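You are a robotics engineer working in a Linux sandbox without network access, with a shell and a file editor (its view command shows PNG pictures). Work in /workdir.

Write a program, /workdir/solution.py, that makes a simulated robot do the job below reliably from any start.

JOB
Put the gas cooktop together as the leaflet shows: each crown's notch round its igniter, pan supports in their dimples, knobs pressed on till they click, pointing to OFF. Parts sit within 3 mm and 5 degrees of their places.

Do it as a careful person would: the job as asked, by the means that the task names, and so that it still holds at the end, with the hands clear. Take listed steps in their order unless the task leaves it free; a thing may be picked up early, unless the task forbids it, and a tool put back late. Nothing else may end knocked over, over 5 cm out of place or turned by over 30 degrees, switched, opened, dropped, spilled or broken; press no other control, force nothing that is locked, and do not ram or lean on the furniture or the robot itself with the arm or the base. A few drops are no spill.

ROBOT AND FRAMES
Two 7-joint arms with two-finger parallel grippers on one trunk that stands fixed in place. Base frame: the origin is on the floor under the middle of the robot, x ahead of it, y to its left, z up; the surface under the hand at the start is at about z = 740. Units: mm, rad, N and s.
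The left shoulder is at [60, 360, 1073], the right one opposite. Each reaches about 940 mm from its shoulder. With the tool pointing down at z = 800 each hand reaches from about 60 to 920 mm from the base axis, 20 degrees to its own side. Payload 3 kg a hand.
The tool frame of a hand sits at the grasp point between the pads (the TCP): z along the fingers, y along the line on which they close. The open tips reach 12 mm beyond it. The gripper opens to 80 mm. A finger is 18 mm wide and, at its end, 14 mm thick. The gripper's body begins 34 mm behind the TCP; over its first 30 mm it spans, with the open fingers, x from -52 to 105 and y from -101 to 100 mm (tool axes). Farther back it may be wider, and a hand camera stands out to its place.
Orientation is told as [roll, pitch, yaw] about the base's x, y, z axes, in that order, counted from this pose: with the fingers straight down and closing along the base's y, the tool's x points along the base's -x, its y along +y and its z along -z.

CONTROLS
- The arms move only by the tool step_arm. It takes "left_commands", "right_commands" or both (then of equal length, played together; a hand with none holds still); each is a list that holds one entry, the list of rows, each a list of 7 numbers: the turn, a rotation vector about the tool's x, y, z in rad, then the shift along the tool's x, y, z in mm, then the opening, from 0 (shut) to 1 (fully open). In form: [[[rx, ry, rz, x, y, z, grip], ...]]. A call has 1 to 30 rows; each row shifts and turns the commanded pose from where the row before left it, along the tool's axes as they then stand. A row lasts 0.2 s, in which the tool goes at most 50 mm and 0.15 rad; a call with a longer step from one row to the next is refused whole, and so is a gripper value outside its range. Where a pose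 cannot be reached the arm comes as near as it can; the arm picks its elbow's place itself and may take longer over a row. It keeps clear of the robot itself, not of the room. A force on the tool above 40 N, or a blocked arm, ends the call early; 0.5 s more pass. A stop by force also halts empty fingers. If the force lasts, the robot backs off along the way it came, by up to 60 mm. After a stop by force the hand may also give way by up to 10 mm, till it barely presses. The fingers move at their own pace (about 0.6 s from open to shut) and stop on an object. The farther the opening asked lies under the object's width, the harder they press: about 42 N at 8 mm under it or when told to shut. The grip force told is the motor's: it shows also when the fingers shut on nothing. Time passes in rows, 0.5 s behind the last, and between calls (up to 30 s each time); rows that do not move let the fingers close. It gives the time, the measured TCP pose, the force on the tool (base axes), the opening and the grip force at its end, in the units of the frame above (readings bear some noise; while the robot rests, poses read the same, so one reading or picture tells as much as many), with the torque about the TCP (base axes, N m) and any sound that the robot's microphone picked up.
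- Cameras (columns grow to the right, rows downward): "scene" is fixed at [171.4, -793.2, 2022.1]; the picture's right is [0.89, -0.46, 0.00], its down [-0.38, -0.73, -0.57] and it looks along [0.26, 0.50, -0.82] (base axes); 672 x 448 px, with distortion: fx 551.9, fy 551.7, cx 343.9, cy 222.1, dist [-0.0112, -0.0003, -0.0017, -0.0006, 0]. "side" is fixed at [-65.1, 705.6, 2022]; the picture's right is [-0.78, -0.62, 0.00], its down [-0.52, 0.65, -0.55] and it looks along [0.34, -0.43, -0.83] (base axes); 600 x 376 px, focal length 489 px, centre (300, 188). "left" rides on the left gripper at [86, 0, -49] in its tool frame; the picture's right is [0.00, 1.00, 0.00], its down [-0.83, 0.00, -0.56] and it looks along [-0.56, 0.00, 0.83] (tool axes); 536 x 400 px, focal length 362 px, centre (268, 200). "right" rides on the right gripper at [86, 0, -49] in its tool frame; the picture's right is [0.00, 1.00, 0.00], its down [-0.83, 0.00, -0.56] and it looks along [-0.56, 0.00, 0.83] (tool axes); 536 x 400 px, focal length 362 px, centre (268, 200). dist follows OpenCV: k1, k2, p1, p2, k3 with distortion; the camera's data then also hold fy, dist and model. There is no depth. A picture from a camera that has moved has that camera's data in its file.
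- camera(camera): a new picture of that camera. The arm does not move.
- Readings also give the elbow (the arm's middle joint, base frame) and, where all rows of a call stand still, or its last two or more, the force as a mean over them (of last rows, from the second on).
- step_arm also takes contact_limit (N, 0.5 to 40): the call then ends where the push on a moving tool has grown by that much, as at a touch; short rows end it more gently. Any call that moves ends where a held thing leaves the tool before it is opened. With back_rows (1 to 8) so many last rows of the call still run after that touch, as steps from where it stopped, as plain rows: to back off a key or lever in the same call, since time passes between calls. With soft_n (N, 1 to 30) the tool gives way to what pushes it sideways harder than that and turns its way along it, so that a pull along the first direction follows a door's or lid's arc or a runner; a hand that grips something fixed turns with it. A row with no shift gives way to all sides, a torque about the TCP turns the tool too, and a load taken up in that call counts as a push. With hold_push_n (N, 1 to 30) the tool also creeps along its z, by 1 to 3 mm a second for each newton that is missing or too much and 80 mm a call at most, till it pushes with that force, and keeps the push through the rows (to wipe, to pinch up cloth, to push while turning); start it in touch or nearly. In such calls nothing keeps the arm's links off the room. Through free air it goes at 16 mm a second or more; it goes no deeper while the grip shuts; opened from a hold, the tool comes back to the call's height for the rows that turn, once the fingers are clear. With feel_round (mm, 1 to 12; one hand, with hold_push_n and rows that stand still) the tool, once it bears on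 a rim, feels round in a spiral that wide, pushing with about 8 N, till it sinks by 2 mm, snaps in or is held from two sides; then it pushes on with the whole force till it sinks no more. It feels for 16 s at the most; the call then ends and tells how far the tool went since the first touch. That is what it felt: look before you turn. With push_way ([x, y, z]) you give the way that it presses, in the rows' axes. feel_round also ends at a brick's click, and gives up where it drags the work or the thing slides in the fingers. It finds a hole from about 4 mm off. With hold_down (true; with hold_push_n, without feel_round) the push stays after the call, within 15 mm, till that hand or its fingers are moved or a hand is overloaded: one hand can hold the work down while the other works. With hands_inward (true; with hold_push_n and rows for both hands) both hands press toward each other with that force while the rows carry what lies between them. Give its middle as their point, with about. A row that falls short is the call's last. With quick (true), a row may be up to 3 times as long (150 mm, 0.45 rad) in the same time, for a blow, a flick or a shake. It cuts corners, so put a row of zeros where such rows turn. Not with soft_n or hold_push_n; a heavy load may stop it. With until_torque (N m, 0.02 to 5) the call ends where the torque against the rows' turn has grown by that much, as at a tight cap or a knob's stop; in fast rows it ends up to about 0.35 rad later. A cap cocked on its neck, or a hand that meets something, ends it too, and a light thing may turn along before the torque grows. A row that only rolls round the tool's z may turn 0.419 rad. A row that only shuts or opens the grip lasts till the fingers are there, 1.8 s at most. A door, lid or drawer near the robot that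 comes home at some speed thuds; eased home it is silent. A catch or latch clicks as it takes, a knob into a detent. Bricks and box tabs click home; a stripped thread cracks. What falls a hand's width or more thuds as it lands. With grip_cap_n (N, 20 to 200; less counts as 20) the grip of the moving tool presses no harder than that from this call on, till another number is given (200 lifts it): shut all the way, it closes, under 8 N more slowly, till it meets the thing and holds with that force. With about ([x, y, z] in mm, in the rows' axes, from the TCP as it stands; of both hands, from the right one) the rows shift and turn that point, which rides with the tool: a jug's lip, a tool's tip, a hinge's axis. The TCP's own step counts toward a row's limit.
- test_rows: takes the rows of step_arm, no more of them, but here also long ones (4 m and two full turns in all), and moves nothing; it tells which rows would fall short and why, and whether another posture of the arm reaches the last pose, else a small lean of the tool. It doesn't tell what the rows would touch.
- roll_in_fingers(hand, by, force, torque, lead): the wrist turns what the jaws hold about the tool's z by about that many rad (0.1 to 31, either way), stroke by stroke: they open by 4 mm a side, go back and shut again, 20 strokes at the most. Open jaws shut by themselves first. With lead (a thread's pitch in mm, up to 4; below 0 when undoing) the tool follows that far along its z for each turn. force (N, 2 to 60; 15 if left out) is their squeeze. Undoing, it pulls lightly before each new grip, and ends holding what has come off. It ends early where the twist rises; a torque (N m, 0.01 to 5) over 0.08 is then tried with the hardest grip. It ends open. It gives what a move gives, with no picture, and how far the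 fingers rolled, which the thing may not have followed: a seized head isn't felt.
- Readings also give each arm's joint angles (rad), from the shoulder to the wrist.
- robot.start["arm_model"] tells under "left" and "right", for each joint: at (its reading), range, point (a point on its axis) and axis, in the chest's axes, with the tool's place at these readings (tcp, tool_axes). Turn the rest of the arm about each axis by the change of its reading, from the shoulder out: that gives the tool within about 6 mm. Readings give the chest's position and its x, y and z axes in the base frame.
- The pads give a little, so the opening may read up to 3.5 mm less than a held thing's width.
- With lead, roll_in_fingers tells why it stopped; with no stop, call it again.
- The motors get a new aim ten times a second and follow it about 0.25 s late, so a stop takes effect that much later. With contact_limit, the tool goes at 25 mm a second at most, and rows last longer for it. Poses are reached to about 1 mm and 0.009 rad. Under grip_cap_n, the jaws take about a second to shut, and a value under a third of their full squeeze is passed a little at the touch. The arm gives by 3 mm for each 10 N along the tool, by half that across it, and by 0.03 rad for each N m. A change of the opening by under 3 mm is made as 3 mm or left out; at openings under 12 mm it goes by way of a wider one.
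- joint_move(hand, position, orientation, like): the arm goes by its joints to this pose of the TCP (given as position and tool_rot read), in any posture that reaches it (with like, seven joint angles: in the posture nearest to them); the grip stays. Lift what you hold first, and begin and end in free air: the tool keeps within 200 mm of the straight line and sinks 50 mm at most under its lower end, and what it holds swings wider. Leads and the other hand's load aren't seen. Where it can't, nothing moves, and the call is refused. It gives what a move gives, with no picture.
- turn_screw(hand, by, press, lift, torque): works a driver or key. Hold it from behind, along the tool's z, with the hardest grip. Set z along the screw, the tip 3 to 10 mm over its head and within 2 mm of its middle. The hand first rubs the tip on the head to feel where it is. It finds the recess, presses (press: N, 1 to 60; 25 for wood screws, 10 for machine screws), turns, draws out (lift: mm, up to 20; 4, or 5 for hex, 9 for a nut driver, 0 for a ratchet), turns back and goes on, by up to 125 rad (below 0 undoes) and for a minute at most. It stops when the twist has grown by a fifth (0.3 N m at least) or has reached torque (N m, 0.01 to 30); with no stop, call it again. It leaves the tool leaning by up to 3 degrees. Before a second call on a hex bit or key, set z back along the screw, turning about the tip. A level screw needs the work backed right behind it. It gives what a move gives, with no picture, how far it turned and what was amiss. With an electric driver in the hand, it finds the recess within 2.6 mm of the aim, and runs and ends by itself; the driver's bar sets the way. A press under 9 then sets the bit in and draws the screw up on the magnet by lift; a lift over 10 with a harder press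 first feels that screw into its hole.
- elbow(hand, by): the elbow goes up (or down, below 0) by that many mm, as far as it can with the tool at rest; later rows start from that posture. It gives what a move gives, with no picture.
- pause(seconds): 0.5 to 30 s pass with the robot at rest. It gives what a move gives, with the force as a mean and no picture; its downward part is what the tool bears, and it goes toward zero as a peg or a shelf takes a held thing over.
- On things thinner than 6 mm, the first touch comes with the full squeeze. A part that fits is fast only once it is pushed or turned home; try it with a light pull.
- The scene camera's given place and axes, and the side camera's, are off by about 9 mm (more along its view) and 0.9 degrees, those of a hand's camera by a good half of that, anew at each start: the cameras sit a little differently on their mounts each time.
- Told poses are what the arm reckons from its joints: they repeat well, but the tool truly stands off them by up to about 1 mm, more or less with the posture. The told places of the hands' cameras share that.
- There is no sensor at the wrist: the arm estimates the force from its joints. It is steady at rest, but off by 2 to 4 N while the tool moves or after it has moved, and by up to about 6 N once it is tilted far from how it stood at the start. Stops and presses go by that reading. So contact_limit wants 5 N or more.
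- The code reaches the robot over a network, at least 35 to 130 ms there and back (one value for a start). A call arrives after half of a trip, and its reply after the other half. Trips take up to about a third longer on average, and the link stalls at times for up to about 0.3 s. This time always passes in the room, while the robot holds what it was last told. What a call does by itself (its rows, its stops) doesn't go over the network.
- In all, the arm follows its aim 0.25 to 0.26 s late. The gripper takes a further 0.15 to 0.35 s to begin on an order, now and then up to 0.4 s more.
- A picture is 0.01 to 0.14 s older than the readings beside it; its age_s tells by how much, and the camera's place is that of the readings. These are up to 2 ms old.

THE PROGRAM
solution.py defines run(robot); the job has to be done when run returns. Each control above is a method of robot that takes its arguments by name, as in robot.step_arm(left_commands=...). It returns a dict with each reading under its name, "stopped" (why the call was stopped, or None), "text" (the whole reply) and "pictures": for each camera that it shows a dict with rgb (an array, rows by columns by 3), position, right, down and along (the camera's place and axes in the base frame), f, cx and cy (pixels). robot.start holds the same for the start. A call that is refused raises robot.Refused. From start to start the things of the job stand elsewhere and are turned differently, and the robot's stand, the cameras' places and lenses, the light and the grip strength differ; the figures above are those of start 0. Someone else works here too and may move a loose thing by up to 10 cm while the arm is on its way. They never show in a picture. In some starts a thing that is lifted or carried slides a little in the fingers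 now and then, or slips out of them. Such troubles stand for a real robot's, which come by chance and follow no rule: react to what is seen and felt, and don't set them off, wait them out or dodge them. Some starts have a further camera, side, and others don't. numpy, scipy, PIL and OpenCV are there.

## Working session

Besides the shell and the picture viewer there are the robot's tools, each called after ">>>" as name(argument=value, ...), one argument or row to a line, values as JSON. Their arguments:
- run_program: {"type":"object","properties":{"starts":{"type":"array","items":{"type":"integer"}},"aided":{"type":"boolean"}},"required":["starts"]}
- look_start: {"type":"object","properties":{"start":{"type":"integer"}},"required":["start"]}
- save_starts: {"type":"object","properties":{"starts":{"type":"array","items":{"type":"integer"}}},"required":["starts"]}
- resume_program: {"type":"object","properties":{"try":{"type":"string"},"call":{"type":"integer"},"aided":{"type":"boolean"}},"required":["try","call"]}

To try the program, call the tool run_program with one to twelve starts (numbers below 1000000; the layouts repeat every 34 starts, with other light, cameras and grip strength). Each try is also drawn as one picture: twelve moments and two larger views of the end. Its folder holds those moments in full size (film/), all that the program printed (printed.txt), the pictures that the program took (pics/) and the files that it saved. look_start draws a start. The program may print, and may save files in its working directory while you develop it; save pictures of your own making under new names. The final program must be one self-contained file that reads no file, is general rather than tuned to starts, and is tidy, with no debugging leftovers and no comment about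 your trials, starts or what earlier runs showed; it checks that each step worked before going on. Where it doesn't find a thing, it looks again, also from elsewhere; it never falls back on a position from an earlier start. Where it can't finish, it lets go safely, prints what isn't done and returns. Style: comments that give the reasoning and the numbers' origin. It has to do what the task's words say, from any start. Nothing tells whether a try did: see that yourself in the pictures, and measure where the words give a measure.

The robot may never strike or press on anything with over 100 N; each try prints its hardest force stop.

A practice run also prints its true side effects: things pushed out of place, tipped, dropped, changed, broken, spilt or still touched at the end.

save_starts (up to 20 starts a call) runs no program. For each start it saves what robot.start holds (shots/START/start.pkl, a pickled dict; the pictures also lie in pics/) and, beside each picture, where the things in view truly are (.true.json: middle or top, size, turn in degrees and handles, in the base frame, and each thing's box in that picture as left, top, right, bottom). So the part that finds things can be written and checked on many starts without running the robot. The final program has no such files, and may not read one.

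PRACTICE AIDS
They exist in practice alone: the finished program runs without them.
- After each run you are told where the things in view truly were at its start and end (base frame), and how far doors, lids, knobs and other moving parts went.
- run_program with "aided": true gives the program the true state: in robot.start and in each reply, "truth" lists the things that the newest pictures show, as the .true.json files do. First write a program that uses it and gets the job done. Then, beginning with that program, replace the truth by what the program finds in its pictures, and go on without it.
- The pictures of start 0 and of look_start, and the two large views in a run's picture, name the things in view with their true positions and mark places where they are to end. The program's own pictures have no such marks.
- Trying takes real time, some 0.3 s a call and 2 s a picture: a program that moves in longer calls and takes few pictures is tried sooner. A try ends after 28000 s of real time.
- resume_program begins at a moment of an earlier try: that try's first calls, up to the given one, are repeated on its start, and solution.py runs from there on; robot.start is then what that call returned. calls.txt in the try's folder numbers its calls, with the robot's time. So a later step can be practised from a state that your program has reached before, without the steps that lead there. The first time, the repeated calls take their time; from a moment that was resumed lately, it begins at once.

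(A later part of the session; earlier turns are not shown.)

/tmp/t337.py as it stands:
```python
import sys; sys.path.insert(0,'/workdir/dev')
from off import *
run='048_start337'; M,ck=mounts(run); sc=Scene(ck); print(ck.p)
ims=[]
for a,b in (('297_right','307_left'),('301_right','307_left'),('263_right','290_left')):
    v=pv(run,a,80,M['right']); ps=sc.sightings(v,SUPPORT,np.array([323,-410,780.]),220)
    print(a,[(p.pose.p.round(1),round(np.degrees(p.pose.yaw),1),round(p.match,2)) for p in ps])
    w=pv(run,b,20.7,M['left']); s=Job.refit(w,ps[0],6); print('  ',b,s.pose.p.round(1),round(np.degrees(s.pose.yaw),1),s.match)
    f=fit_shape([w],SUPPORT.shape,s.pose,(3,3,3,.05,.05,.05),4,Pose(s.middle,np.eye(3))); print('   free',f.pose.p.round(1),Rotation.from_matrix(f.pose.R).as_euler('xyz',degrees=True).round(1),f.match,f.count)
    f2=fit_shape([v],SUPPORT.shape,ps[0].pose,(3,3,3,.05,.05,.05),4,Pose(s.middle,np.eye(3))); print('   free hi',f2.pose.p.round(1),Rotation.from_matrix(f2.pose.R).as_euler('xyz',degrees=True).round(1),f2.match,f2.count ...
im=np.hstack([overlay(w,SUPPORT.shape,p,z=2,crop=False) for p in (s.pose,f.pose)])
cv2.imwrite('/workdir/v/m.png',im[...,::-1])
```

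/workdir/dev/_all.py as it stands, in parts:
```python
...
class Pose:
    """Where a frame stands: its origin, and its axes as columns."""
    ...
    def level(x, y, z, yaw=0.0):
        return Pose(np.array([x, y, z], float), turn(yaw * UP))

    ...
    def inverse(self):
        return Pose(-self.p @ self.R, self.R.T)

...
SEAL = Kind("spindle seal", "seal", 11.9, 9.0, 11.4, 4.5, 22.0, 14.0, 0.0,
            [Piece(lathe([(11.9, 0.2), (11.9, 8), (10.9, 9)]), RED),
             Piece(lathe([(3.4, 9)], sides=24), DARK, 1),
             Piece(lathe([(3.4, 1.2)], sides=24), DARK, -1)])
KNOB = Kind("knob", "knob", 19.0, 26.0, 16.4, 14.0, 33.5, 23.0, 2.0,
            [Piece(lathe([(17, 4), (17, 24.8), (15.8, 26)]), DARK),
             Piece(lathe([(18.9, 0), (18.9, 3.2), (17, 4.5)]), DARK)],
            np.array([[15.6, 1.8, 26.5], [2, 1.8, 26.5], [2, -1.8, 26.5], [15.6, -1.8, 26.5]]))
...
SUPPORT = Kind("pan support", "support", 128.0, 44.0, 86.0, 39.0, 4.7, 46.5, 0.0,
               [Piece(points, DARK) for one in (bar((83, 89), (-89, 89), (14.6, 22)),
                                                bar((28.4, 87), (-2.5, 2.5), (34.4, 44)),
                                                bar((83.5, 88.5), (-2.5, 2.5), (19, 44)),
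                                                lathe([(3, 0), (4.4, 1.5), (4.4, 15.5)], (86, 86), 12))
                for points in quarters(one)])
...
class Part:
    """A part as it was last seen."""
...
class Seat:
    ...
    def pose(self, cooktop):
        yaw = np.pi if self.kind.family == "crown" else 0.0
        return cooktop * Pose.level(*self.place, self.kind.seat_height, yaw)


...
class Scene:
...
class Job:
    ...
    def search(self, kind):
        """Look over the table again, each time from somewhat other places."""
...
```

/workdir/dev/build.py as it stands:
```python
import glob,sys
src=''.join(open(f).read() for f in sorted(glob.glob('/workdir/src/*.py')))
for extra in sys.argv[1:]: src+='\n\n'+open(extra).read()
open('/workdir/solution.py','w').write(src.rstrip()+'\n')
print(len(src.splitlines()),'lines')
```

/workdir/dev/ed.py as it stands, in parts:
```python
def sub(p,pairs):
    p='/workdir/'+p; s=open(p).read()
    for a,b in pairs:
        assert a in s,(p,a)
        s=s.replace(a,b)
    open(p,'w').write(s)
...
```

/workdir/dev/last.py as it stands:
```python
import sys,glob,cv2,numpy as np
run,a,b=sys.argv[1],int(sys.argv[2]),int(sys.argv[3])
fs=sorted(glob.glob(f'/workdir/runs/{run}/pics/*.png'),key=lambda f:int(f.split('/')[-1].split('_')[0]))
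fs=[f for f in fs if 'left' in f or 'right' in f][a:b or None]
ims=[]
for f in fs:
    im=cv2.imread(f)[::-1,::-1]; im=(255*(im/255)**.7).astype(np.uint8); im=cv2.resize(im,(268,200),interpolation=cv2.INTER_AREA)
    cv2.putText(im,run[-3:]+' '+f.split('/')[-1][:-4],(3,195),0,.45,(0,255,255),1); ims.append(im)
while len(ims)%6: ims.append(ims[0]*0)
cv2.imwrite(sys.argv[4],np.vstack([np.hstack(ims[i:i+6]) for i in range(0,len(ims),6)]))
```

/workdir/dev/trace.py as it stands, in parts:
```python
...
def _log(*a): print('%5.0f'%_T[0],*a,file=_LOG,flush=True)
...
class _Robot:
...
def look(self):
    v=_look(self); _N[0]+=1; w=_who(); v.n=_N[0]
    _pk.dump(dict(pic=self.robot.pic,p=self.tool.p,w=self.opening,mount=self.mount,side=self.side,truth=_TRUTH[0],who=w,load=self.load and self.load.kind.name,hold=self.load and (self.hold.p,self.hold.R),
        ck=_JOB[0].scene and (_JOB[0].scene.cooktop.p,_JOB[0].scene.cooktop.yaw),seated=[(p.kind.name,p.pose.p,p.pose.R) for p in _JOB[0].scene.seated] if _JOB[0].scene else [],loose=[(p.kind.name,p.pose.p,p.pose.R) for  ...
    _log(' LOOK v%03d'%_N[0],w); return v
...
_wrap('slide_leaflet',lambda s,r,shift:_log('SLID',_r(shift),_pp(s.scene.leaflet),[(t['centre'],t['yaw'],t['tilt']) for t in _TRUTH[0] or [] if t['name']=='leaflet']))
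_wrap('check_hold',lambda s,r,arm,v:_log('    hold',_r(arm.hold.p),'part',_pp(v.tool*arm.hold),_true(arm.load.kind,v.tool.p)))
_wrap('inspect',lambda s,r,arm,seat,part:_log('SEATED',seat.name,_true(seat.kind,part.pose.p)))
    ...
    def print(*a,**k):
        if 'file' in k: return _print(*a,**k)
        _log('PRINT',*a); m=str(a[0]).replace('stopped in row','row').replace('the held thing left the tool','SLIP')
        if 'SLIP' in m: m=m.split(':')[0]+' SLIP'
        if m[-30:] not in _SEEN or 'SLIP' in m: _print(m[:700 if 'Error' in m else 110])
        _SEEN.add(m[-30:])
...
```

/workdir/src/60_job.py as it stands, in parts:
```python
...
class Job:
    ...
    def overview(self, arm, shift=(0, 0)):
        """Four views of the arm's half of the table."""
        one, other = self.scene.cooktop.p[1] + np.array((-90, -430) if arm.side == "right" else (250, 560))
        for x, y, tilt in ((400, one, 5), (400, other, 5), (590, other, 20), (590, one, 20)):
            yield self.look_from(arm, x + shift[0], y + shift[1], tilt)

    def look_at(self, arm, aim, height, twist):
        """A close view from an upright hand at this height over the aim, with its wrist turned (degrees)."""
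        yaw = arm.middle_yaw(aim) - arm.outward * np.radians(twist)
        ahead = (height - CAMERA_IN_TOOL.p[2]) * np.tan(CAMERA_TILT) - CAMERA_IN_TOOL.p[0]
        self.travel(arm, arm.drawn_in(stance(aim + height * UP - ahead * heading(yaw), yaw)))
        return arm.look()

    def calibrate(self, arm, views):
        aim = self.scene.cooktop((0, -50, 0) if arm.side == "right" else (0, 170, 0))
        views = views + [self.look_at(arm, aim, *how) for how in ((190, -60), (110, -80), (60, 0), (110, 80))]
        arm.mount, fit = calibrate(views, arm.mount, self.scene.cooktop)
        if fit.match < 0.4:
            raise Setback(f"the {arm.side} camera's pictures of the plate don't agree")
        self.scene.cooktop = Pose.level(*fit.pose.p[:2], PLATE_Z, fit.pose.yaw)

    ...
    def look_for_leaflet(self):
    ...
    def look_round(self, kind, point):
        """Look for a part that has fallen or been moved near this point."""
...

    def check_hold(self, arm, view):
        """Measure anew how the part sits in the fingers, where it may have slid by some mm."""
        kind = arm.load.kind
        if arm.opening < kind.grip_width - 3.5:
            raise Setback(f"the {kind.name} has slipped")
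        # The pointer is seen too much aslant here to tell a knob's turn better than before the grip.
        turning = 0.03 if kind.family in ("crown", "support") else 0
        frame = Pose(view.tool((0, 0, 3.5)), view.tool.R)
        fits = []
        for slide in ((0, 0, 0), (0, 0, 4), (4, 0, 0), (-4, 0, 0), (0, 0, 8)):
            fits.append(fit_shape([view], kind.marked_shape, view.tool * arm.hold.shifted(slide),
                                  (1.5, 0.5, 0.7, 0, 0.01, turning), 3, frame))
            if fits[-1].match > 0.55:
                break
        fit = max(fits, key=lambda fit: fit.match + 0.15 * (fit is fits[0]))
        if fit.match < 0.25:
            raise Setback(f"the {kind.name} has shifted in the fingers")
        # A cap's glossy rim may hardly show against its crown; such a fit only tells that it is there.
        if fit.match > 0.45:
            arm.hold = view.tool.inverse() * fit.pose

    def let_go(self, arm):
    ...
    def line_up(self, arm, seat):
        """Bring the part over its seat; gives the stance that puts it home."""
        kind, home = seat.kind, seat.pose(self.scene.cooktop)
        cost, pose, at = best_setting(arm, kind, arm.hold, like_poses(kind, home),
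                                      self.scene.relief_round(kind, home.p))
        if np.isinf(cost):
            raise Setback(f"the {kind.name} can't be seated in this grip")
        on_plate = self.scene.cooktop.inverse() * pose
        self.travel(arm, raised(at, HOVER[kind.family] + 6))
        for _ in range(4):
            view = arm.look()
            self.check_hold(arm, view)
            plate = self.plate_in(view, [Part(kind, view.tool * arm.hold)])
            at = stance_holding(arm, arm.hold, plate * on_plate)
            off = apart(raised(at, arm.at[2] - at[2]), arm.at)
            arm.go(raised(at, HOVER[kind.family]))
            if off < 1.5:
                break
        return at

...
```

```bash
cd /workdir; n=$(grep -n "doesn't go in" runs/049_start337/trace.txt | head -1 | cut -d: -f1); sed -n "$((n-32)),$((n+2))p" runs/049_start337/trace.txt | sed -E "s/ e \[[^]]*\] q \[[^]]*\]//" | cut -c1-230; echo; grep -n -B3 -A3 "force" runs/049_start381/trace.txt runs/049_start337/trace.txt | sed -E "s/ e \[[^]]*\] q \[[^]]*\]//" | cut -c14-260 | head -40; cat dev/exp6.py
```

```text
  177  #130 take r 2  [527.5, -433.7, 825.8] [-0.1, 0.0, -9.9] f [0.1, 0.0, 0.5] w 67.5  
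  177  LOOK v035 watch
  177     fit refit m0.81 n143 d [-0.2, -0.1, -0.0] rpy[-0.0, 0.0, -0.0] -> [527.7, -434.0, 740.0] -0.0
  179  #132 close_on r 3  [527.5, -433.7, 825.8] [-0.1, 0.0, -9.9] f [0.2, 0.0, 0.4] w 67.5  
  182  #133 close_on r 12 {'contact_limit': 8} [527.8, -433.8, 778.0] [0.3, -0.2, -10.0] f [0.5, 0.2, 1.2] w 67.5  
  182  LOOK v036 close_on
  182     fit refit m0.73 n189 d [-0.4, 0.0, -0.0] rpy[-0.0, 0.0, -0.0] -> [527.3, -434.0, 740.0] -0.0
  184  #135 close_on r 7 {'contact_limit': 8} [527.1, -434.4, 754.8] [-0.1, 0.1, -9.9] f [1.4, 1.1, 0.7] w 67.5  
  184  LOOK v037 close_on
  184     fit refit m0.48 n131 d [0.2, -0.2, -0.0] rpy[-0.0, 0.0, -0.0] -> [527.5, -434.1, 740.0] -0.0
  186  #137 clasp r 2  [527.1, -434.5, 754.9] [-0.1, 0.1, -10.3] f [1.6, 1.0, 0.9] w 53.0  
  186 TOOK small cap right c2.4 [527.7, -434.0, 755.5] [-10.0, 0.0, 0.0] direct
  191  #139 line_up r 22  [453.4, 14.6, 845.0] [0.1, 0.1, 49.6] f [-0.6, 0.0, 0.3] w 53.0  
  191  LOOK v038 line_up
  191     fit check_hold m0.78 n62 d [0.2, -0.0, 0.1] rpy[-0.2, 0.2, -0.0] -> [453.8, 14.8, 830.2] 59.8
  191     hold [-0.5, -0.2, 14.8] part [453.8, 14.8, 830.2] rpy[0.1, 0.2, 59.8] []
  191     fit plate_in m1.00 n153 d [1.0, -0.4, -0.2] rpy[-0.0, -0.0, 0.1] -> [455.5, 14.2, 789.8] 0.1
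  192  #141 line_up r 3  [455.1, 13.7, 839.0] [0.1, 0.1, 50.0] f [0.6, 0.1, 0.0] w 53.0  
  192  LOOK v039 line_up
  192     fit check_hold m0.40 n65 d [-1.0, -0.2, 0.0] rpy[0.1, -0.1, -0.0] -> [454.6, 13.7, 824.3] 60.3
  192     fit check_hold m0.40 n80 d [1.6, 2.1, 0.2] rpy[-0.1, 0.1, -0.0] -> [457.1, 16.0, 820.4] 60.3
  192     fit check_hold m0.36 n64 d [0.7, 2.3, 0.7] rpy[-0.0, 0.0, 0.0] -> [453.7, 13.2, 824.9] 60.3
  192     fit check_hold m0.57 n59 d [0.1, 0.1, 0.8] rpy[-0.4, 0.4, -0.0] -> [458.2, 17.1, 825.0] 60.3
  192     hold [-4.6, -0.2, 14.0] part [458.2, 17.1, 825.0] rpy[0.2, 0.7, 60.3] []
  192     fit plate_in m1.00 n139 d [1.0, -0.5, 0.2] rpy[-0.0, -0.0, -0.0] -> [455.4, 14.2, 790.2] -0.1
  194  #143 line_up r 3  [451.6, 10.7, 838.5] [0.0, -0.9, 49.5] f [0.5, 0.6, -0.8] w 53.0  
  194  LOOK v040 line_up
  194     fit check_hold m0.69 n57 d [-0.6, -0.7, 0.6] rpy[-0.4, 0.3, -0.0] -> [454.4, 13.6, 825.2] 59.8
  194     hold [-3.8, -0.2, 13.4] part [454.4, 13.6, 825.2] rpy[-0.1, 0.3, 59.8] []
  194     fit plate_in m1.00 n140 d [0.7, -0.4, 0.2] rpy[-0.0, -0.0, -0.0] -> [455.1, 14.2, 790.2] -0.1
  195  #145 line_up r 3  [452.6, 11.3, 837.1] [-0.1, -1.4, 49.5] f [0.2, 0.0, -1.0] w 53.0  
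  197  #146 put_home r 7 {'contact_limit': 6} [452.4, 11.7, 829.6] [-0.1, -1.4, 49.5] f [0.6, -0.1, -0.4] w 53.0  stopped in row 7 (right hand): the force on the tool changed by as much as was asked; the commanded pose now lies on
  197 PRINT small cap: the small cap doesn't go in
  198  #147 empty_hands r 3  [452.5, 11.6, 829.3] [-0.1, -1.4, 49.5] f [0.7, -0.3, -0.5] w 53.0  
  205  #149 set_aside r 19  [655.7, -279.3, 782.8] [0.0, -1.1, -10.2] f [0.3, -0.5, -0.6] w 53.0  

t381/trace.txt-66-   83 TOOK large crown left c18.2 [604.7, 330.3, 760.5] [-69.1, 0.0, 0.0] STAGE
t381/trace.txt-67-   91  #69 set_aside l 27  [610.0, 370.1, 791.0] [0.1, -0.3, 70.0] f [-0.5, -0.1, -0.8] w 68.8  
t381/trace.txt-68-   94  #70 put_down l 13 {'contact_limit': 6} [610.4, 370.3, 764.9] [0.1, -0.3, 70.0] f [0.1, -0.5, 0.0] w 68.8  
t381/trace.txt:69:   96  #71 put_down l 9 {'contact_limit': 6} [610.2, 369.7, 760.3] [0.1, -0.3, 70.0] f [-2.7, -0.6, -0.3] w 68.8  stopped in row 8 (left hand): the force on the tool changed by as much as was asked; the commanded pose now lies on
t381/trace.txt-70-   97  #72 let_go l 2  [610.2, 369.7, 760.3] [0.1, -0.3, 70.0] f [-2.7, -0.8, -0.1] w 79.8  
t381/trace.txt-71-   99  #73 let_go l 6  [610.8, 369.5, 815.1] [0.1, -0.3, 70.0] f [0.5, 0.6, 0.1] w 79.8  
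t381/trace.txt-72-  105  #75 take l 26  [610.3, 369.7, 830.7] [0.1, -0.1, -80.6] f [-2.6, -0.9, 0.1] w 79.8  

t381/trace.txt-95-  119     fit plate_in m1.00 n122 d [-0.2, 0.3, -0.1] rpy[-0.0, -0.0, 0.0] -> [504.7, -35.0, 789.9] -0.0
t381/trace.txt-96-  120  #89 line_up l 3  [504.3, 159.8, 833.3] [0.3, -0.1, -19.7] f [0.3, -1.9, 0.0] w 68.8  
t381/trace.txt-97-  122  #90 put_home l 9 {'contact_limit': 6} [504.6, 159.3, 816.0] [0.1, -0.5, -19.7] f [-2.8, -0.7, -0.7] w 68.8  
t381/trace.txt:98:  124  #91 put_home l 8 {'contact_limit': 6} [505.3, 158.8, 813.0] [-0.4, 0.0, -19.8] f [-1.4, -0.8, 1.6] w 68.8  stopped in row 7 (left hand): the force on the tool changed by as much as was asked; the commanded pose now lies on
t381/trace.txt-99-  126  #92 let_go l 2  [505.3, 158.8, 813.0] [-0.4, 0.0, -19.8] f [-1.2, -1.0, 1.7] w 79.8  
t381/trace.txt-100-  127  #93 let_go l 6  [505.3, 159.1, 867.5] [-0.4, 0.1, -19.8] f [-2.7, -0.8, -0.1] w 79.8  
t381/trace.txt-101-  127  LOOK v026 inspect

t381/trace.txt-130-  152     fit plate_in m1.00 n139 d [-0.2, 0.4, 0.2] rpy[-0.0, 0.0, 0.0] -> [504.8, -34.8, 790.2] -0.0
t381/trace.txt-131-  153  #113 line_up r 3  [504.4, -34.6, 833.6] [-0.1, 0.3, -10.6] f [-1.2, -3.0, -0.8] w 51.1  
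t381/trace.txt-132-  155  #114 put_home r 9 {'contact_limit': 6} [504.4, -34.6, 817.3] [0.3, 0.1, -10.1] f [-0.4, -1.5, 0.3] w 51.1  
t381/trace.txt:133:  157  #115 put_home r 9 {'contact_limit': 6} [504.7, -34.2, 813.5] [0.2, 0.1, -10.6] f [-1.7, -0.7, -0.9] w 51.1  stopped in row 9 (right hand): the force on the tool changed by as much as was asked; the commanded pose now lies
t381/trace.txt-134-  159  #116 let_go r 2  [504.7, -34.2, 813.4] [0.2, 0.1, -10.6] f [-1.4, -0.5, -1.8] w 67.1  
t381/trace.txt-135-  160  #117 let_go r 6  [504.7, -34.3, 868.3] [0.2, 0.1, -10.6] f [-1.3, -1.1, -1.7] w 67.1  
t381/trace.txt-136-  160  LOOK v032 inspect

t381/trace.txt-160-  185     fit plate_in m1.00 n130 d [-0.1, 0.5, 0.1] rpy[0.0, -0.0, 0.0] -> [504.9, -34.8, 790.1] 0.0
t381/trace.txt-161-  186  #136 line_up l 3  [504.6, 160.9, 839.4] [-0.2, 0.0, -30.2] f [1.1, -0.4, -1.3] w 70.7  
t381/trace.txt-162-  188  #137 put_home l 7 {'contact_limit': 6} [504.4, 160.3, 828.8] [0.4, 0.3, -30.2] f [-1.4, 0.4, -1.8] w 70.7  
t381/trace.txt:163:  190  #138 put_home l 9 {'contact_limit': 6} [504.8, 160.6, 825.9] [0.3, 0.2, -30.2] f [-1.4, -0.3, 1.0] w 70.7  stopped in row 7 (left hand): the force on the tool changed by as much as was asked; the commanded pose now lies o
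t381/trace.txt-164-  191  #139 let_go l 2  [504.8, 160.6, 826.0] [0.2, 0.2, -30.2] f [-1.3, -0.2, 0.6] w 80.0  
t381/trace.txt-165-  193  #140 let_go l 6  [503.9, 160.6, 880.3] [0.2, 0.2, -30.2] f [-3.2, -0.2, 0.0] w 80.0  
t381/trace.txt-166-  193  LOOK v037 inspect

t381/trace.txt-189-  215     fit plate_in m0.99 n158 d [-0.4, 0.5, 0.1] rpy[-0.0, 0.0, -0.1] -> [504.6, -34.8, 790.1] -0.1
t381/trace.txt-190-  216  #158 line_up r 3  [504.0, -36.1, 840.4] [-0.2, 0.2, 29.8] f [-1.8, -1.7, -2.7] w 52.7  
t381/trace.txt-191-  218  #159 put_home r 7 {'contact_limit': 6} [504.4, -34.7, 828.2] [0.3, 0.3, 29.8] f [-2.1, -2.3, -1.9] w 52.7  
t381/trace.txt:192:  220  #160 put_home r 8 {'contact_limit': 6} [504.4, -34.7, 826.2] [0.3, 0.3, 29.8] f [-1.4, -1.7, -1.3] w 52.7  stopped in row 5 (right hand): the force on the tool changed by as much as was asked; the commanded pose now lies 
t381/trace.txt-193-  221  #161 let_go r 2  [504.4, -34.7, 826.2] [0.3, 0.3, 29.8] f [-1.3, -2.0, -1.4] w 68.8  
t381/trace.txt-194-  223  #162 let_go r 6  [503.7, -34.3, 880.6] [0.3, 0.3, 29.8] f [-2.0, -1.0, -0.5] w 68.8  
t381/trace.txt-195-  223  LOOK v042 inspect

def run(robot):
    arm=Arm(robot,'right'); arm.grip=21
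    def st(name,r): print(name,np.round(arm.at[:3]),np.round(r['right_joint angles'],2),np.round(r['right_elbow']))
    st('start',robot.start)
    def mv(name,*p,**k):
        x=arm.move(*p,**k); st(name+' '+str(x),robot.pause(seconds=.5))
    def updown():
        base=stance((318.9,-221.7,786.3),np.radians(78.2))
        for z in (50,35,22,10,0,10,22,50,70): mv('z%d'%z,raised(base,z),pace=5.,contact_limit=8)
    updown()
```

```bash
cd /workdir && grep -h "SEATED" runs/049_start383/trace.txt | cut -c1-60 | tr '\n' ';'; python dev/last.py 049_start383 -30 0 v/m.png
```

```text
  101 SEATED large crown [];  134 SEATED small crown [];  168 SEATED large cap [];  229 SEATED small cap [];  263 SEATED pan support over the large burner [];  294 SEATED pan support over the small burner [];  328 SEATED far seal [];  365 SEATED near seal [];  397 SEATED far knob [];  426 SEATED near knob [];
```

View /workdir/v/m.png

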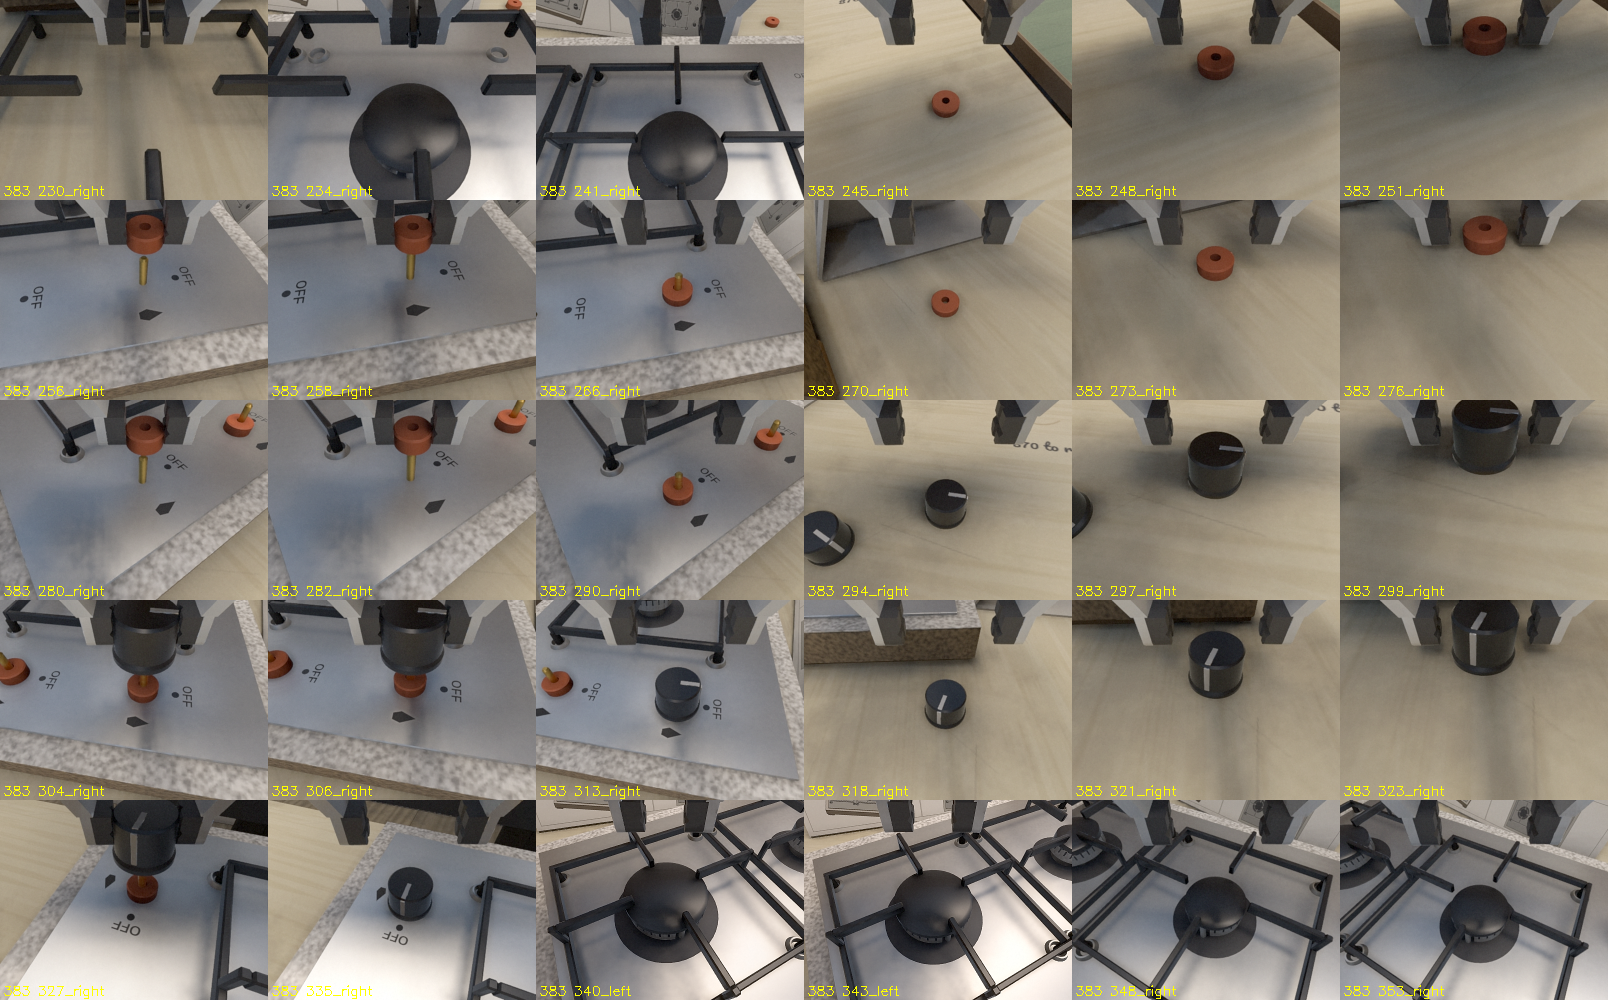

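```bash
cd /workdir && cat > dev/holds.py <<'E'
import glob,re,numpy as np,sys
n=0
for f in sorted(sum((glob.glob(f'/workdir/runs/{r}_*/trace.txt') for r in sys.argv[1:]),[])):
    seq=None
    for l in list(open(f))+['TOOK end']:
        if 'TOOK' in l:
            if seq and len(seq)>0:
                n+=1; H=np.array([s[0] for s in seq])
                if np.ptp(H,axis=0).max()>1.3 or abs(H[0][0])>2: print(f.split('/')[-2],name,*[f'v{s[2]} {s[0]} m{s[1]}' for s in seq],end)
            seq=[]; name=' '.join(l.split()[2:4]); end=''
        m=re.search(r'LOOK v(\d+)',l)
        if m: ms=[]; v=int(m[1])
        m=re.search(r'fit check_hold m([\d.]+)',l)
        if m: ms.append(float(m[1]))
        m=re.search(r'hold (\[.*?\]) part',l)
        if m: seq.append((eval(m[1]),ms,v))
        if 'PRINT' in l and seq and 'put together' not in l: end+=l.split(':')[-1].strip()[:30]+'; '
print(n)
E
python dev/holds.py 032 033 037 039 047 049; grep -n "the call ended\|above 40\|40 N\|blocked" runs/049_start3{81,37}/trace.txt | cut -c1-300; grep -h "stopped" runs/049_start3{81,37}/trace.txt | grep -v "changed by as much" | sed -E "s/ e \[[^]]*\] q \[[^]]*\]//" | cut -c1-260
```

```text
032_start204 pan support v44 [38.4, 0.2, 46.2] m[0.93] 
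032_start204 pan support v48 [39.7, -0.1, 46.3] m[0.8] 
032_start205 pan support v38 [39.4, 0.2, 46.3] m[0.88] 
032_start205 pan support v42 [39.4, -0.1, 46.2] m[0.78] 
032_start206 large cap v31 [-2.2, -0.1, 16.5] m[0.57] 
032_start206 pan support v40 [-39.1, 0.1, 46.7] m[0.71] v41 [-39.2, 0.2, 46.7] m[0.68] 
032_start206 pan support v45 [-39.7, 0.2, 46.8] m[0.72] v46 [-39.9, 0.2, 46.8] m[0.76] 
032_start207 pan support v37 [-39.6, 0.3, 47.6] m[0.59] 
032_start207 pan support v41 [38.7, -0.1, 46.1] m[0.84] v42 [38.7, -0.1, 46.1] m[0.84] 
032_start208 pan support v46 [39.4, -0.1, 46.2] m[0.84] v47 [39.4, -0.1, 46.2] m[0.86] 
032_start208 pan support v51 [38.3, 0.1, 47.5] m[0.88] v52 [38.3, 0.1, 47.4] m[0.85] 
032_start209 pan support v40 [40.2, 0.2, 45.8] m[0.91] 
032_start209 pan support v44 [38.8, -0.2, 46.1] m[0.75] 
032_start210 small crown v24 [-3.1, 0.1, 23.6] m[0.73] v25 [-3.3, 0.1, 23.7] m[0.74] 
032_start210 pan support v37 [39.1, 0.1, 46.3] m[0.86] 
032_start210 pan support v41 [-39.7, 0.1, 47.0] m[0.57] 
032_start211 pan support v48 [37.7, 0.1, 48.8] m[0.88] v49 [37.5, 0.1, 48.8] m[0.94] 
032_start211 pan support v53 [39.0, -0.2, 46.1] m[0.88] 
032_start212 pan support v38 [38.9, 0.3, 45.7] m[0.82] 
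032_start212 pan support v43 [39.2, -0.2, 46.2] m[0.9] v44 [39.3, -0.2, 46.2] m[0.91] 
032_start213 pan support v46 [38.0, 0.2, 47.0] m[0.86] 
032_start213 pan support v50 [38.0, -0.2, 46.6] m[0.91] v51 [38.0, -0.2, 46.6] m[0.9] 
032_start214 pan support v40 [39.1, 0.2, 46.1] m[0.94] v41 [39.1, 0.2, 46.1] m[0.96] 
032_start214 pan support v45 [38.7, 0.0, 46.5] m[0.85] 
032_start215 pan support v48 [39.0, 0.1, 45.9] m[0.9] v49 [39.0, 0.1, 45.9] m[0.89] 
032_start215 pan support v57 [39.0, -0.3, 46.3] m[0.93] 
033_start216 small cap v33 [-2.4, -0.1, 15.4] m[0.76] v34 [-2.6, -0.2, 15.6] m[0.68] 
033_start216 pan support v38 [39.3, 0.2, 46.0] m[0.84] 
033_start216 pan support v42 [38.5, -0.1, 46.3] m[0.71] 
033_start217 pan support v38 [39.1, 0.4, 46.3] m[0.77] the pan support has been moved; 
033_start217 pan support v47 [-39.6, 0.4, 46.7] m[0.59] v48 [-39.9, 0.4, 46.7] m[0.6] 
033_start218 pan support v37 [39.7, 0.1, 46.4] m[0.86] 
033_start218 pan support v41 [-39.2, -0.2, 47.0] m[0.74] v42 [-39.2, -0.2, 47.1] m[0.78] 
033_start219 pan support v38 [-39.4, 0.3, 46.2] m[0.61] 
033_start219 pan support v43 [39.7, 0.3, 45.3] m[0.88] 
033_start220 pan support v39 [38.7, -0.1, 46.3] m[0.88] v40 [38.7, -0.1, 46.3] m[0.9] 
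033_start220 pan support v44 [-39.4, -0.1, 46.5] m[0.75] 
033_start221 pan support v41 [38.7, 0.2, 46.4] m[0.97] v42 [38.7, 0.2, 46.4] m[0.99] 
033_start221 pan support v46 [39.1, 0.0, 46.3] m[0.86] 
033_start222 pan support v37 [-40.3, 0.2, 46.3] m[0.65] 
033_start222 pan support v41 [38.5, -0.2, 47.0] m[0.7] 
033_start223 pan support v39 [39.5, -0.0, 45.9] m[0.85] 
033_start223 pan support v43 [38.6, 0.0, 46.2] m[0.86] 
033_start224 pan support v40 [-39.4, 0.5, 47.7] m[0.62] 
033_start224 pan support v44 [-39.5, 0.2, 47.1] m[0.72] 
033_start225 pan support v37 [39.2, 0.0, 46.8] m[0.9] 
033_start225 pan support v41 [-39.3, -0.1, 46.9] m[0.73] v42 [-39.6, -0.1, 46.9] m[0.74] 
033_start226 pan support v40 [39.5, 0.1, 46.1] m[0.88] 
033_start226 pan support v44 [38.0, 0.1, 47.2] m[0.75] 
033_start226 far seal v57 [-2.1, -0.1, 14.7] m[0.9] v58 [-2.3, -0.1, 14.8] m[0.8] the spindle seal doesn't sit r; 
033_start227 pan support v43 [39.1, 0.4, 46.7] m[0.94] 
033_start227 pan support v50 [38.9, -0.2, 47.2] m[0.91] 
037_start228 pan support v42 [38.5, 0.3, 47.0] m[0.96] 
037_start228 pan support v47 [39.1, -0.1, 46.3] m[0.67] 
037_start229 pan support v49 [38.9, 0.1, 47.0] m[0.9] v50 [38.8, 0.1, 47.1] m[0.94] 
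037_start229 pan support v55 [38.9, 0.1, 47.1] m[0.73] 
037_start230 pan support v46 [36.5, 0.0, 49.7] m[0.99] v47 [36.3, 0.0, 49.8] m[0.98] 
037_start230 pan support v52 [-37.2, -0.1, 50.5] m[0.73] v53 [-36.8, -0.2, 50.6] m[0.76] 
037_start231 pan support v41 [38.7, 0.0, 47.3] m[0.83] v42 [38.6, 0.0, 47.3] m[0.82] 
037_start231 pan support v47 [39.5, -0.4, 46.5] m[0.83] 
037_start232 pan support v45 [39.1, 0.2, 45.9] m[0.92] the pan support has been moved; 
037_start232 pan support v55 [39.3, -0.0, 46.5] m[0.86] 
037_start233 pan support v52 [39.8, 0.2, 45.9] m[0.91] 
037_start233 pan support v57 [38.5, -0.0, 47.0] m[0.82] 
037_start234 pan support v42 [39.0, 0.3, 46.4] m[0.73] 
037_start234 pan support v47 [-39.9, -0.1, 47.0] m[0.56] v48 [-40.1, -0.1, 47.0] m[0.54, 0.58] 
037_start235 pan support v41 [39.1, 0.2, 46.8] m[0.85] 
037_start235 pan support v47 [38.6, -0.0, 47.1] m[0.9] 
037_start236 pan support v49 [39.6, 0.3, 46.1] m[0.8] 
037_start236 pan support v54 [-39.6, -0.1, 46.8] m[0.67] 
037_start237 pan support v53 [39.1, 0.3, 46.6] m[0.82] v54 [39.1, 0.3, 46.5] m[0.8] 
037_start237 pan support v59 [39.1, -0.2, 46.4] m[0.87] 
037_start251 pan support v45 [39.0, 0.2, 46.6] m[0.9] v46 [39.0, 0.2, 46.6] m[0.89] 
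037_start251 pan support v51 [35.6, -0.0, 51.3] m[0.42, 0.35, 0.63] v52 [34.1, -0.0, 51.3] m[0.91] v53 [34.1, -0.0, 51.3] m[0.92] 
037_start251 far seal v58 [2.1, -0.1, 12.9] m[0.69] v59 [2.5, -0.1, 12.7] m[0.9] 
037_start260 pan support v50 [40.1, -0.0, 46.1] m[0.85] 
037_start260 pan support v55 [39.0, 0.0, 46.5] m[0.91] 
039_start238 pan support v49 [39.0, 0.3, 46.7] m[0.88] 
039_start238 pan support v54 [38.6, -0.1, 46.7] m[0.8] 
039_start239 pan support v60 [39.6, 0.3, 46.2] m[0.8] 
039_start239 pan support v65 [36.1, -0.2, 49.9] m[0.89] v66 [35.9, -0.2, 50.0] m[0.89] 
039_start240 pan support v46 [-39.3, -0.0, 47.3] m[0.72] 
039_start240 pan support v51 [-38.8, 0.1, 47.5] m[0.75] v52 [-38.8, -0.0, 47.5] m[0.71] 
039_start241 pan support v42 [39.4, 0.2, 46.6] m[0.93] 
039_start241 pan support v47 [38.6, -0.1, 47.1] m[0.8] v48 [38.6, -0.1, 47.1] m[0.83] 
039_start242 pan support v57 [37.5, 0.2, 48.7] m[0.89] v58 [37.4, 0.2, 48.8] m[0.95] 
039_start242 pan support v63 [36.8, 0.1, 49.8] m[0.86] v64 [36.8, 0.1, 49.8] m[0.86] 
039_start243 pan support v45 [39.6, 0.2, 46.4] m[0.86] 
039_start243 pan support v51 [39.1, -0.2, 46.9] m[0.95] v52 [39.1, -0.2, 46.9] m[0.95] 
039_start268 pan support v48 [39.5, 0.1, 46.8] m[0.85] 
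039_start268 pan support v54 [-40.1, -0.1, 46.8] m[0.82] 
039_start285 small cap v43 [0.1, -0.1, 15.0] m[0.86] v44 [-4.0, -0.2, 14.2] m[0.33, 0.23, 0.21, 0.6] v45 [-3.1, -0.2, 13.6] m[0.7] 
039_start285 pan support v50 [39.4, 0.0, 46.0] m[0.88] v51 [39.4, 0.0, 45.9] m[0.88] 
039_start285 pan support v56 [39.3, -0.1, 45.6] m[0.85] v57 [39.3, -0.1, 45.6] m[0.85] 
039_start287 pan support v45 [38.7, 0.2, 46.1] m[0.91] 
039_start287 pan support v50 [38.9, -0.2, 46.9] m[0.84] 
039_start289 pan support v45 [39.6, 0.2, 45.7] m[0.9] v46 [39.6, 0.2, 45.7] m[0.89] 
039_start289 pan support v51 [39.3, 0.1, 46.5] m[0.84] v52 [39.2, 0.1, 46.5] m[0.85] 
039_start292 pan support v43 [-38.6, 0.1, 46.4] m[0.61] 
039_start292 pan support v48 [-39.4, 0.2, 46.8] m[0.68] 
039_start305 pan support v43 [38.5, 0.2, 46.6] m[0.81] v44 [38.5, 0.2, 46.6] m[0.8] 
039_start305 pan support v49 [39.4, -0.0, 46.5] m[0.84] 
047_start321 pan support v43 [39.6, 0.1, 46.6] m[0.9] 
047_start321 pan support v48 [-39.8, 0.2, 47.2] m[0.73] 
047_start342 pan support v52 [39.4, 0.4, 46.3] m[0.8] 
047_start342 pan support v57 [-39.5, 0.2, 46.9] m[0.8] 
047_start344 pan support v48 [39.3, -0.2, 46.3] m[0.89] 
047_start344 pan support v53 [-39.9, -0.1, 47.3] m[0.68] v54 [-39.9, -0.1, 47.3] m[0.67] 
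047_start353 pan support v41 [39.3, 0.3, 46.6] m[0.8] 
047_start353 pan support v51 [39.6, 0.3, 46.5] m[0.82] 
047_start355 pan support v42 [-39.3, 0.3, 46.0] m[0.64] 
047_start355 pan support v50 [39.2, 0.2, 47.0] m[0.91] 
047_start356 large cap v32 [-2.1, 0.2, 16.0] m[0.89] v33 [-2.1, 0.2, 16.0] m[0.41, 0.32, 0.14, 0.38, 0.15] 
047_start356 pan support v43 [38.8, 0.1, 46.4] m[0.85] 
047_start356 pan support v49 [39.4, 0.0, 47.0] m[0.92] v50 [39.4, 0.0, 47.1] m[0.87] 
047_start357 pan support v46 [39.3, 0.3, 47.0] m[0.87] v47 [39.3, 0.3, 47.0] m[0.85] 
047_start357 pan support v52 [-39.6, 0.2, 46.7] m[0.79] 
047_start357 near knob v80 [-2.1, -0.1, 23.8] m[0.89] v81 [-2.2, -0.1, 23.9] m[0.81] 
047_start360 pan support v44 [37.2, 0.5, 48.4] m[0.91] v45 [37.1, 0.4, 48.4] m[0.91] 
047_start360 pan support v50 [-39.1, 0.4, 47.4] m[0.73] v51 [-39.2, 0.4, 47.4] m[0.7] 
047_start361 pan support v48 [38.8, 0.2, 46.6] m[0.92] 
047_start361 pan support v53 [39.1, -0.1, 46.8] m[0.86] v54 [39.1, -0.1, 46.8] m[0.87] 
047_start365 pan support v46 [39.6, 0.0, 45.6] m[0.81] 
047_start365 pan support v51 [-39.1, 0.0, 46.2] m[0.69] 
047_start368 pan support v47 [36.5, 0.3, 49.5] m[0.87] v48 [36.4, 0.3, 49.6] m[0.95] 
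047_start368 pan support v53 [38.8, 0.9, 47.1] m[0.88] v54 [38.7, 1.1, 47.1] m[0.86] 
047_start373 pan support v43 [-39.7, 0.0, 46.8] m[0.56] v44 [-39.7, 0.0, 46.8] m[0.54, 0.54, 0.3, 0.36, 0.16] 
047_start373 pan support v49 [38.7, 0.2, 46.7] m[0.87] 
049_start334 pan support v52 [39.8, 0.3, 46.4] m[0.88] v53 [39.9, 0.3, 46.3] m[0.88] 
049_start334 pan support v59 [-39.0, -0.2, 46.0] m[0.85] v60 [-39.1, -0.2, 46.0] m[0.85] 
049_start337 small cap v38 [-0.5, -0.2, 14.8] m[0.78] v39 [-4.6, -0.2, 14.0] m[0.4, 0.4, 0.36, 0.57] v40 [-3.8, -0.2, 13.4] m[0.69] the small cap doesn't go in; 
049_start337 pan support v51 [39.4, -0.0, 46.8] m[0.8] v52 [39.5, -0.0, 46.8] m[0.84] 
049_start337 pan support v57 [39.5, -0.2, 46.1] m[0.78] 
049_start374 pan support v43 [39.5, 0.3, 45.9] m[0.94] 
049_start374 pan support v53 [39.7, -0.2, 45.8] m[0.88] 
049_start375 pan support v45 [39.1, 0.3, 46.0] m[0.82] 
049_start375 pan support v50 [38.7, 0.1, 47.4] m[0.86] v51 [38.7, 0.1, 47.4] m[0.91] 
049_start376 large cap v35 [-2.7, 0.1, 15.5] m[0.6] v36 [-3.9, -0.4, 16.3] m[0.51, 0.22, 0.08, 0.31, 0.16] 
049_start376 pan support v47 [38.8, 0.2, 46.3] m[0.85] 
049_start376 pan support v52 [-40.3, 0.2, 46.4] m[0.67] v53 [-40.7, 0.2, 46.4] m[0.72] 
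049_start377 pan support v52 [35.0, 0.1, 51.3] m[0.39, 0.53, 0.9] v53 [34.8, 0.1, 51.4] m[0.91] 
049_start377 pan support v58 [37.2, -0.2, 48.9] m[0.91] v59 [37.0, -0.2, 49.0] m[0.89] 
049_start378 pan support v46 [38.7, -0.0, 46.0] m[0.88] v47 [38.7, -0.0, 45.9] m[0.9] 
049_start378 pan support v52 [-38.8, 0.1, 46.5] m[0.59] 
049_start379 pan support v43 [39.4, 0.1, 45.7] m[0.89] v44 [39.3, 0.1, 45.7] m[0.94] 
049_start379 pan support v50 [-39.8, -0.1, 47.0] m[0.76] 
049_start380 small crown v26 [-3.1, 0.1, 27.2] m[0.11, 0.74] v27 [-3.3, 0.1, 27.3] m[0.77] v28 [-3.3, 0.1, 27.3] m[0.74] v29 [-3.3, 0.1, 27.3] m[0.76] 
049_start380 pan support v52 [39.0, 0.2, 46.9] m[0.83] 
049_start380 pan support v58 [38.7, -0.2, 45.6] m[0.82] 
049_start381 pan support v46 [39.2, 0.1, 46.4] m[0.92] v47 [39.2, 0.1, 46.4] m[0.93] 
049_start381 pan support v52 [38.9, -0.1, 46.9] m[0.78] v53 [38.9, -0.1, 46.9] m[0.78] 
049_start382 small cap v37 [-3.0, 0.1, 15.2] m[0.78] v38 [-3.0, 0.0, 15.2] m[0.73] 
049_start382 pan support v44 [39.5, 0.1, 46.5] m[0.86] 
049_start382 pan support v49 [39.1, 0.0, 45.6] m[0.74] 
049_start383 pan support v46 [-39.3, 0.3, 46.4] m[0.65] 
049_start383 pan support v51 [38.5, -0.1, 46.6] m[0.89] 
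728
runs/049_start381/trace.txt:451:  505  #349 put_home r 18 {'contact_limit': 30} [450.1, -177.5, 812.6] [-0.1, 0.1, 100.6] f [-1.4, 0.1, -0.2] w 33.2 e [204.0, -311.0, 1362.0] q [0.2, 0.2, 0.2, 2.6] snap stopped in row 15 (right hand): the force on the tool passed its limit at 40 N (the readings are 
runs/049_start337/trace.txt:315:  332  #241 put_home r 14 {'contact_limit': 6} [510.0, -127.7, 826.0] [0.3, 0.2, 90.1] f [0.5, -0.7, 1.4] w 20.3 e [270.0, -385.0, 1322.0] q [-0.4, 0.5, 0.8, 2.3]  stopped in row 6 (right hand): the force on the tool passed its limit at 40 N (the readings are from aft
  408  #288 put_home r 10 {'hold_push_n': 6, 'feel_round': 4} [560.5, -178.0, 816.2] [-0.1, 0.0, 99.6] f [-1.5, -2.1, -1.3] w 33.2  stopped in row 10 (right hand): it sank and bears again, or is held from two sides; the commanded pose is now the measured one
  505  #349 put_home r 18 {'contact_limit': 30} [450.1, -177.5, 812.6] [-0.1, 0.1, 100.6] f [-1.4, 0.1, -0.2] w 33.2 snap stopped in row 15 (right hand): the force on the tool passed its limit at 40 N (the readings are from after the stop); the command
  332  #241 put_home r 14 {'contact_limit': 6} [510.0, -127.7, 826.0] [0.3, 0.2, 90.1] f [0.5, -0.7, 1.4] w 20.3  stopped in row 6 (right hand): the force on the tool passed its limit at 40 N (the readings are from after the stop); the commande
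  340  #242 put_home r 10 {'hold_push_n': 6, 'feel_round': 4} [510.5, -129.0, 804.4] [0.3, 0.0, 90.8] f [1.2, -0.2, 0.6] w 22.7  stopped in row 10 (right hand): it sank and bears again, or is held from two sides; the commanded pose is now the measured one
```

```bash
cd /workdir && python - <<'E'
import sys; sys.path.insert(0,'dev')
from ed import *
sub('src/60_job.py',[('''    def check_hold(self, arm, view):
        """Measure anew how the part sits in the fingers, where it may have slid by some mm."""
''','''    def check_hold(self, arm, view, least):
        """Measure anew how the part sits in the fingers, where it may have slid by some mm.

        Gives the match; one under the least only tells that the part is there.
        """
'''),
('''        # A cap's glossy rim may hardly show against its crown; such a fit only tells that it is there.
        if fit.match > 0.45:
            arm.hold = view.tool.inverse() * fit.pose
''','''        if fit.match > least:
            arm.hold = view.tool.inverse() * fit.pose
        return fit.match
'''),
('''        for _ in range(4):
            view = arm.look()
            self.check_hold(arm, view)
''','''        least = 0.45
        for _ in range(4):
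            view = arm.look()
            # Close over its crown a cap's glossy rim hardly shows, so a clearly poorer fit doesn't count.
            least = max(least, self.check_hold(arm, view, least) - 0.08)
''')])
sub('dev/trace.py',[("lambda s,r,arm,v:_log('    hold'","lambda s,r,arm,v,least:_log('    hold'")])
E
cat > dev/exp7.py <<'E'
# resume 048_start337 after the support was moved
def _survey(self):
    self.arms[0].mount=np.array([.268,-1.687,2.109,.002,.001,-.002]); self.arms[1].mount=np.array([4.869,-2.646,2.034,.001,.015,-.001])
    sc=self.scene=Scene(Pose.level(454.5,14.5,790,0))
    for arm in self.arms:
        self.calibrate(arm,list(self.overview(arm)))
    self.leaflet_home=sc.leaflet=self.look_for_leaflet()
    for seat in sc.seats[:5]: seat.part=Part(seat.kind,seat.pose(sc.cooktop))
    sc.loose=[Part(SEAL,Pose.level(732,-224,740)),Part(SEAL,Pose.level(759,-377,740)),Part(KNOB,Pose.level(734,-457,740,np.radians(219))),Part(KNOB,Pose.level(513,-317,740,np.radians(43)))]
    self.look_round(SUPPORT,np.array([361,-361,779.]))
def _cal(self,arm,views): pass
Job.survey=_survey
_cal0=Job.calibrate
def _cal1(self,arm,views):
    aim=self.scene.cooktop((0,-50,0) if arm.side=='right' else (0,170,0))
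    views=views+[self.look_at(arm,aim,*how) for how in ((190,-60),(130,-80),(100,0),(130,80))]
    arm.mount,fit=calibrate(views,arm.mount,self.scene.cooktop); _log('CAL',arm.mount,fit.match)
Job.calibrate=_cal
E
sed -i 's/        self.calibrate(arm,list(self.overview(arm)))/        pass/' dev/exp7.py
cat >> /tmp/t337.py <<'E'
print(repr(M['right'].round(5).tolist()),repr(M['left'].round(5).tolist()),ck.p,ck.yaw)
E
python /tmp/t337.py | tail -1
```

```text
[0.26841, -1.68738, 2.109, 0.00184, 0.00131, -0.0023] [4.86907, -2.64611, 2.03418, 0.00056, 0.01471, -0.0007] [454.45604732  14.52788419 790.        ] -0.000906106666959281
```

```bash
cd /workdir && cat > dev/exp7.py <<'E'
# resume 048_start337 (call 232) after the support was moved
def _survey(self):
    self.arms[0].mount=np.array([0.26841, -1.68738, 2.109, 0.00184, 0.00131, -0.0023]); self.arms[1].mount=np.array([4.86907, -2.64611, 2.03418, 0.00056, 0.01471, -0.0007])
    sc=self.scene=Scene(Pose.level(454.5,14.5,790,-.0009))
    self.leaflet_home=sc.leaflet=self.look_for_leaflet()
    for seat in sc.seats[:5]: seat.part=Part(seat.kind,seat.pose(sc.cooktop))
    sc.loose=[Part(SEAL,Pose.level(732,-224,740)),Part(SEAL,Pose.level(759,-377,740)),Part(KNOB,Pose.level(734,-457,740,np.radians(219))),Part(KNOB,Pose.level(513,-317,740,np.radians(43)))]
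    self.look_round(SUPPORT,np.array([361,-361,779.]))
Job.survey=_survey
E
python dev/build.py dev/trace.py dev/exp7.py
```

```text
2129 lines
```

>>> resume_program(
  try="048_start337",
  call=232,
)

```text
start 337: the program ran to its end; ended at 518 s after 146 calls; force stops 0; side effects: none; picture: runs/050_start337/film.png
truly, at the start (base frame, mm): large burner crown middle [562.0, 381.0, 751.0], turned -63.0 degrees; large burner cap middle [539.0, 580.0, 746.0], turned -21.0 degrees; pan support middle [376.0, 483.0, 762.0], turned -96.0 degrees; spindle seal middle [732.0, -224.0, 744.0], turned -44.0 degrees; small burner crown middle [626.0, -251.0, 751.0], turned -156.0 degrees; small burner cap middle [528.0, -433.0, 746.0], turned 80.0 degrees; pan support middle [361.0, -361.0, 762.0], turned -100.0 degrees; spindle seal middle [759.0, -377.0, 744.0], turned -76.0 degrees; cooktop knob middle [734.0, -457.0, 753.0], turned 129.0 degrees; cooktop knob middle [513.0, -317.0, 753.0], turned -47.0 degrees; leaflet middle [783.0, 105.0, 873.0], turned -78.0 degrees
truly, at the end (base frame, mm): large burner crown middle [455.0, 211.0, 804.0], turned -91.0 degrees; large burner cap middle [455.0, 211.0, 816.0], turned -60.0 degrees; pan support middle [455.0, 210.0, 812.0], turned -90.0 degrees; spindle seal middle [400.0, -128.0, 794.0], turned -3.0 degrees; small burner crown middle [456.0, 15.0, 804.0], turned -92.0 degrees; small burner cap middle [455.0, 14.0, 816.0], turned 140.0 degrees; pan support middle [454.0, 15.0, 812.0], turned 0.0 degrees; spindle seal middle [510.0, -128.0, 794.0], turned 3.0 degrees; cooktop knob middle [510.0, -128.0, 805.0], turned -90.0 degrees; cooktop knob middle [400.0, -128.0, 805.0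], turned -91.0 degrees
The cooktop is put together.
time 518 real 159 cpu 6 calls 146 pics 35
```

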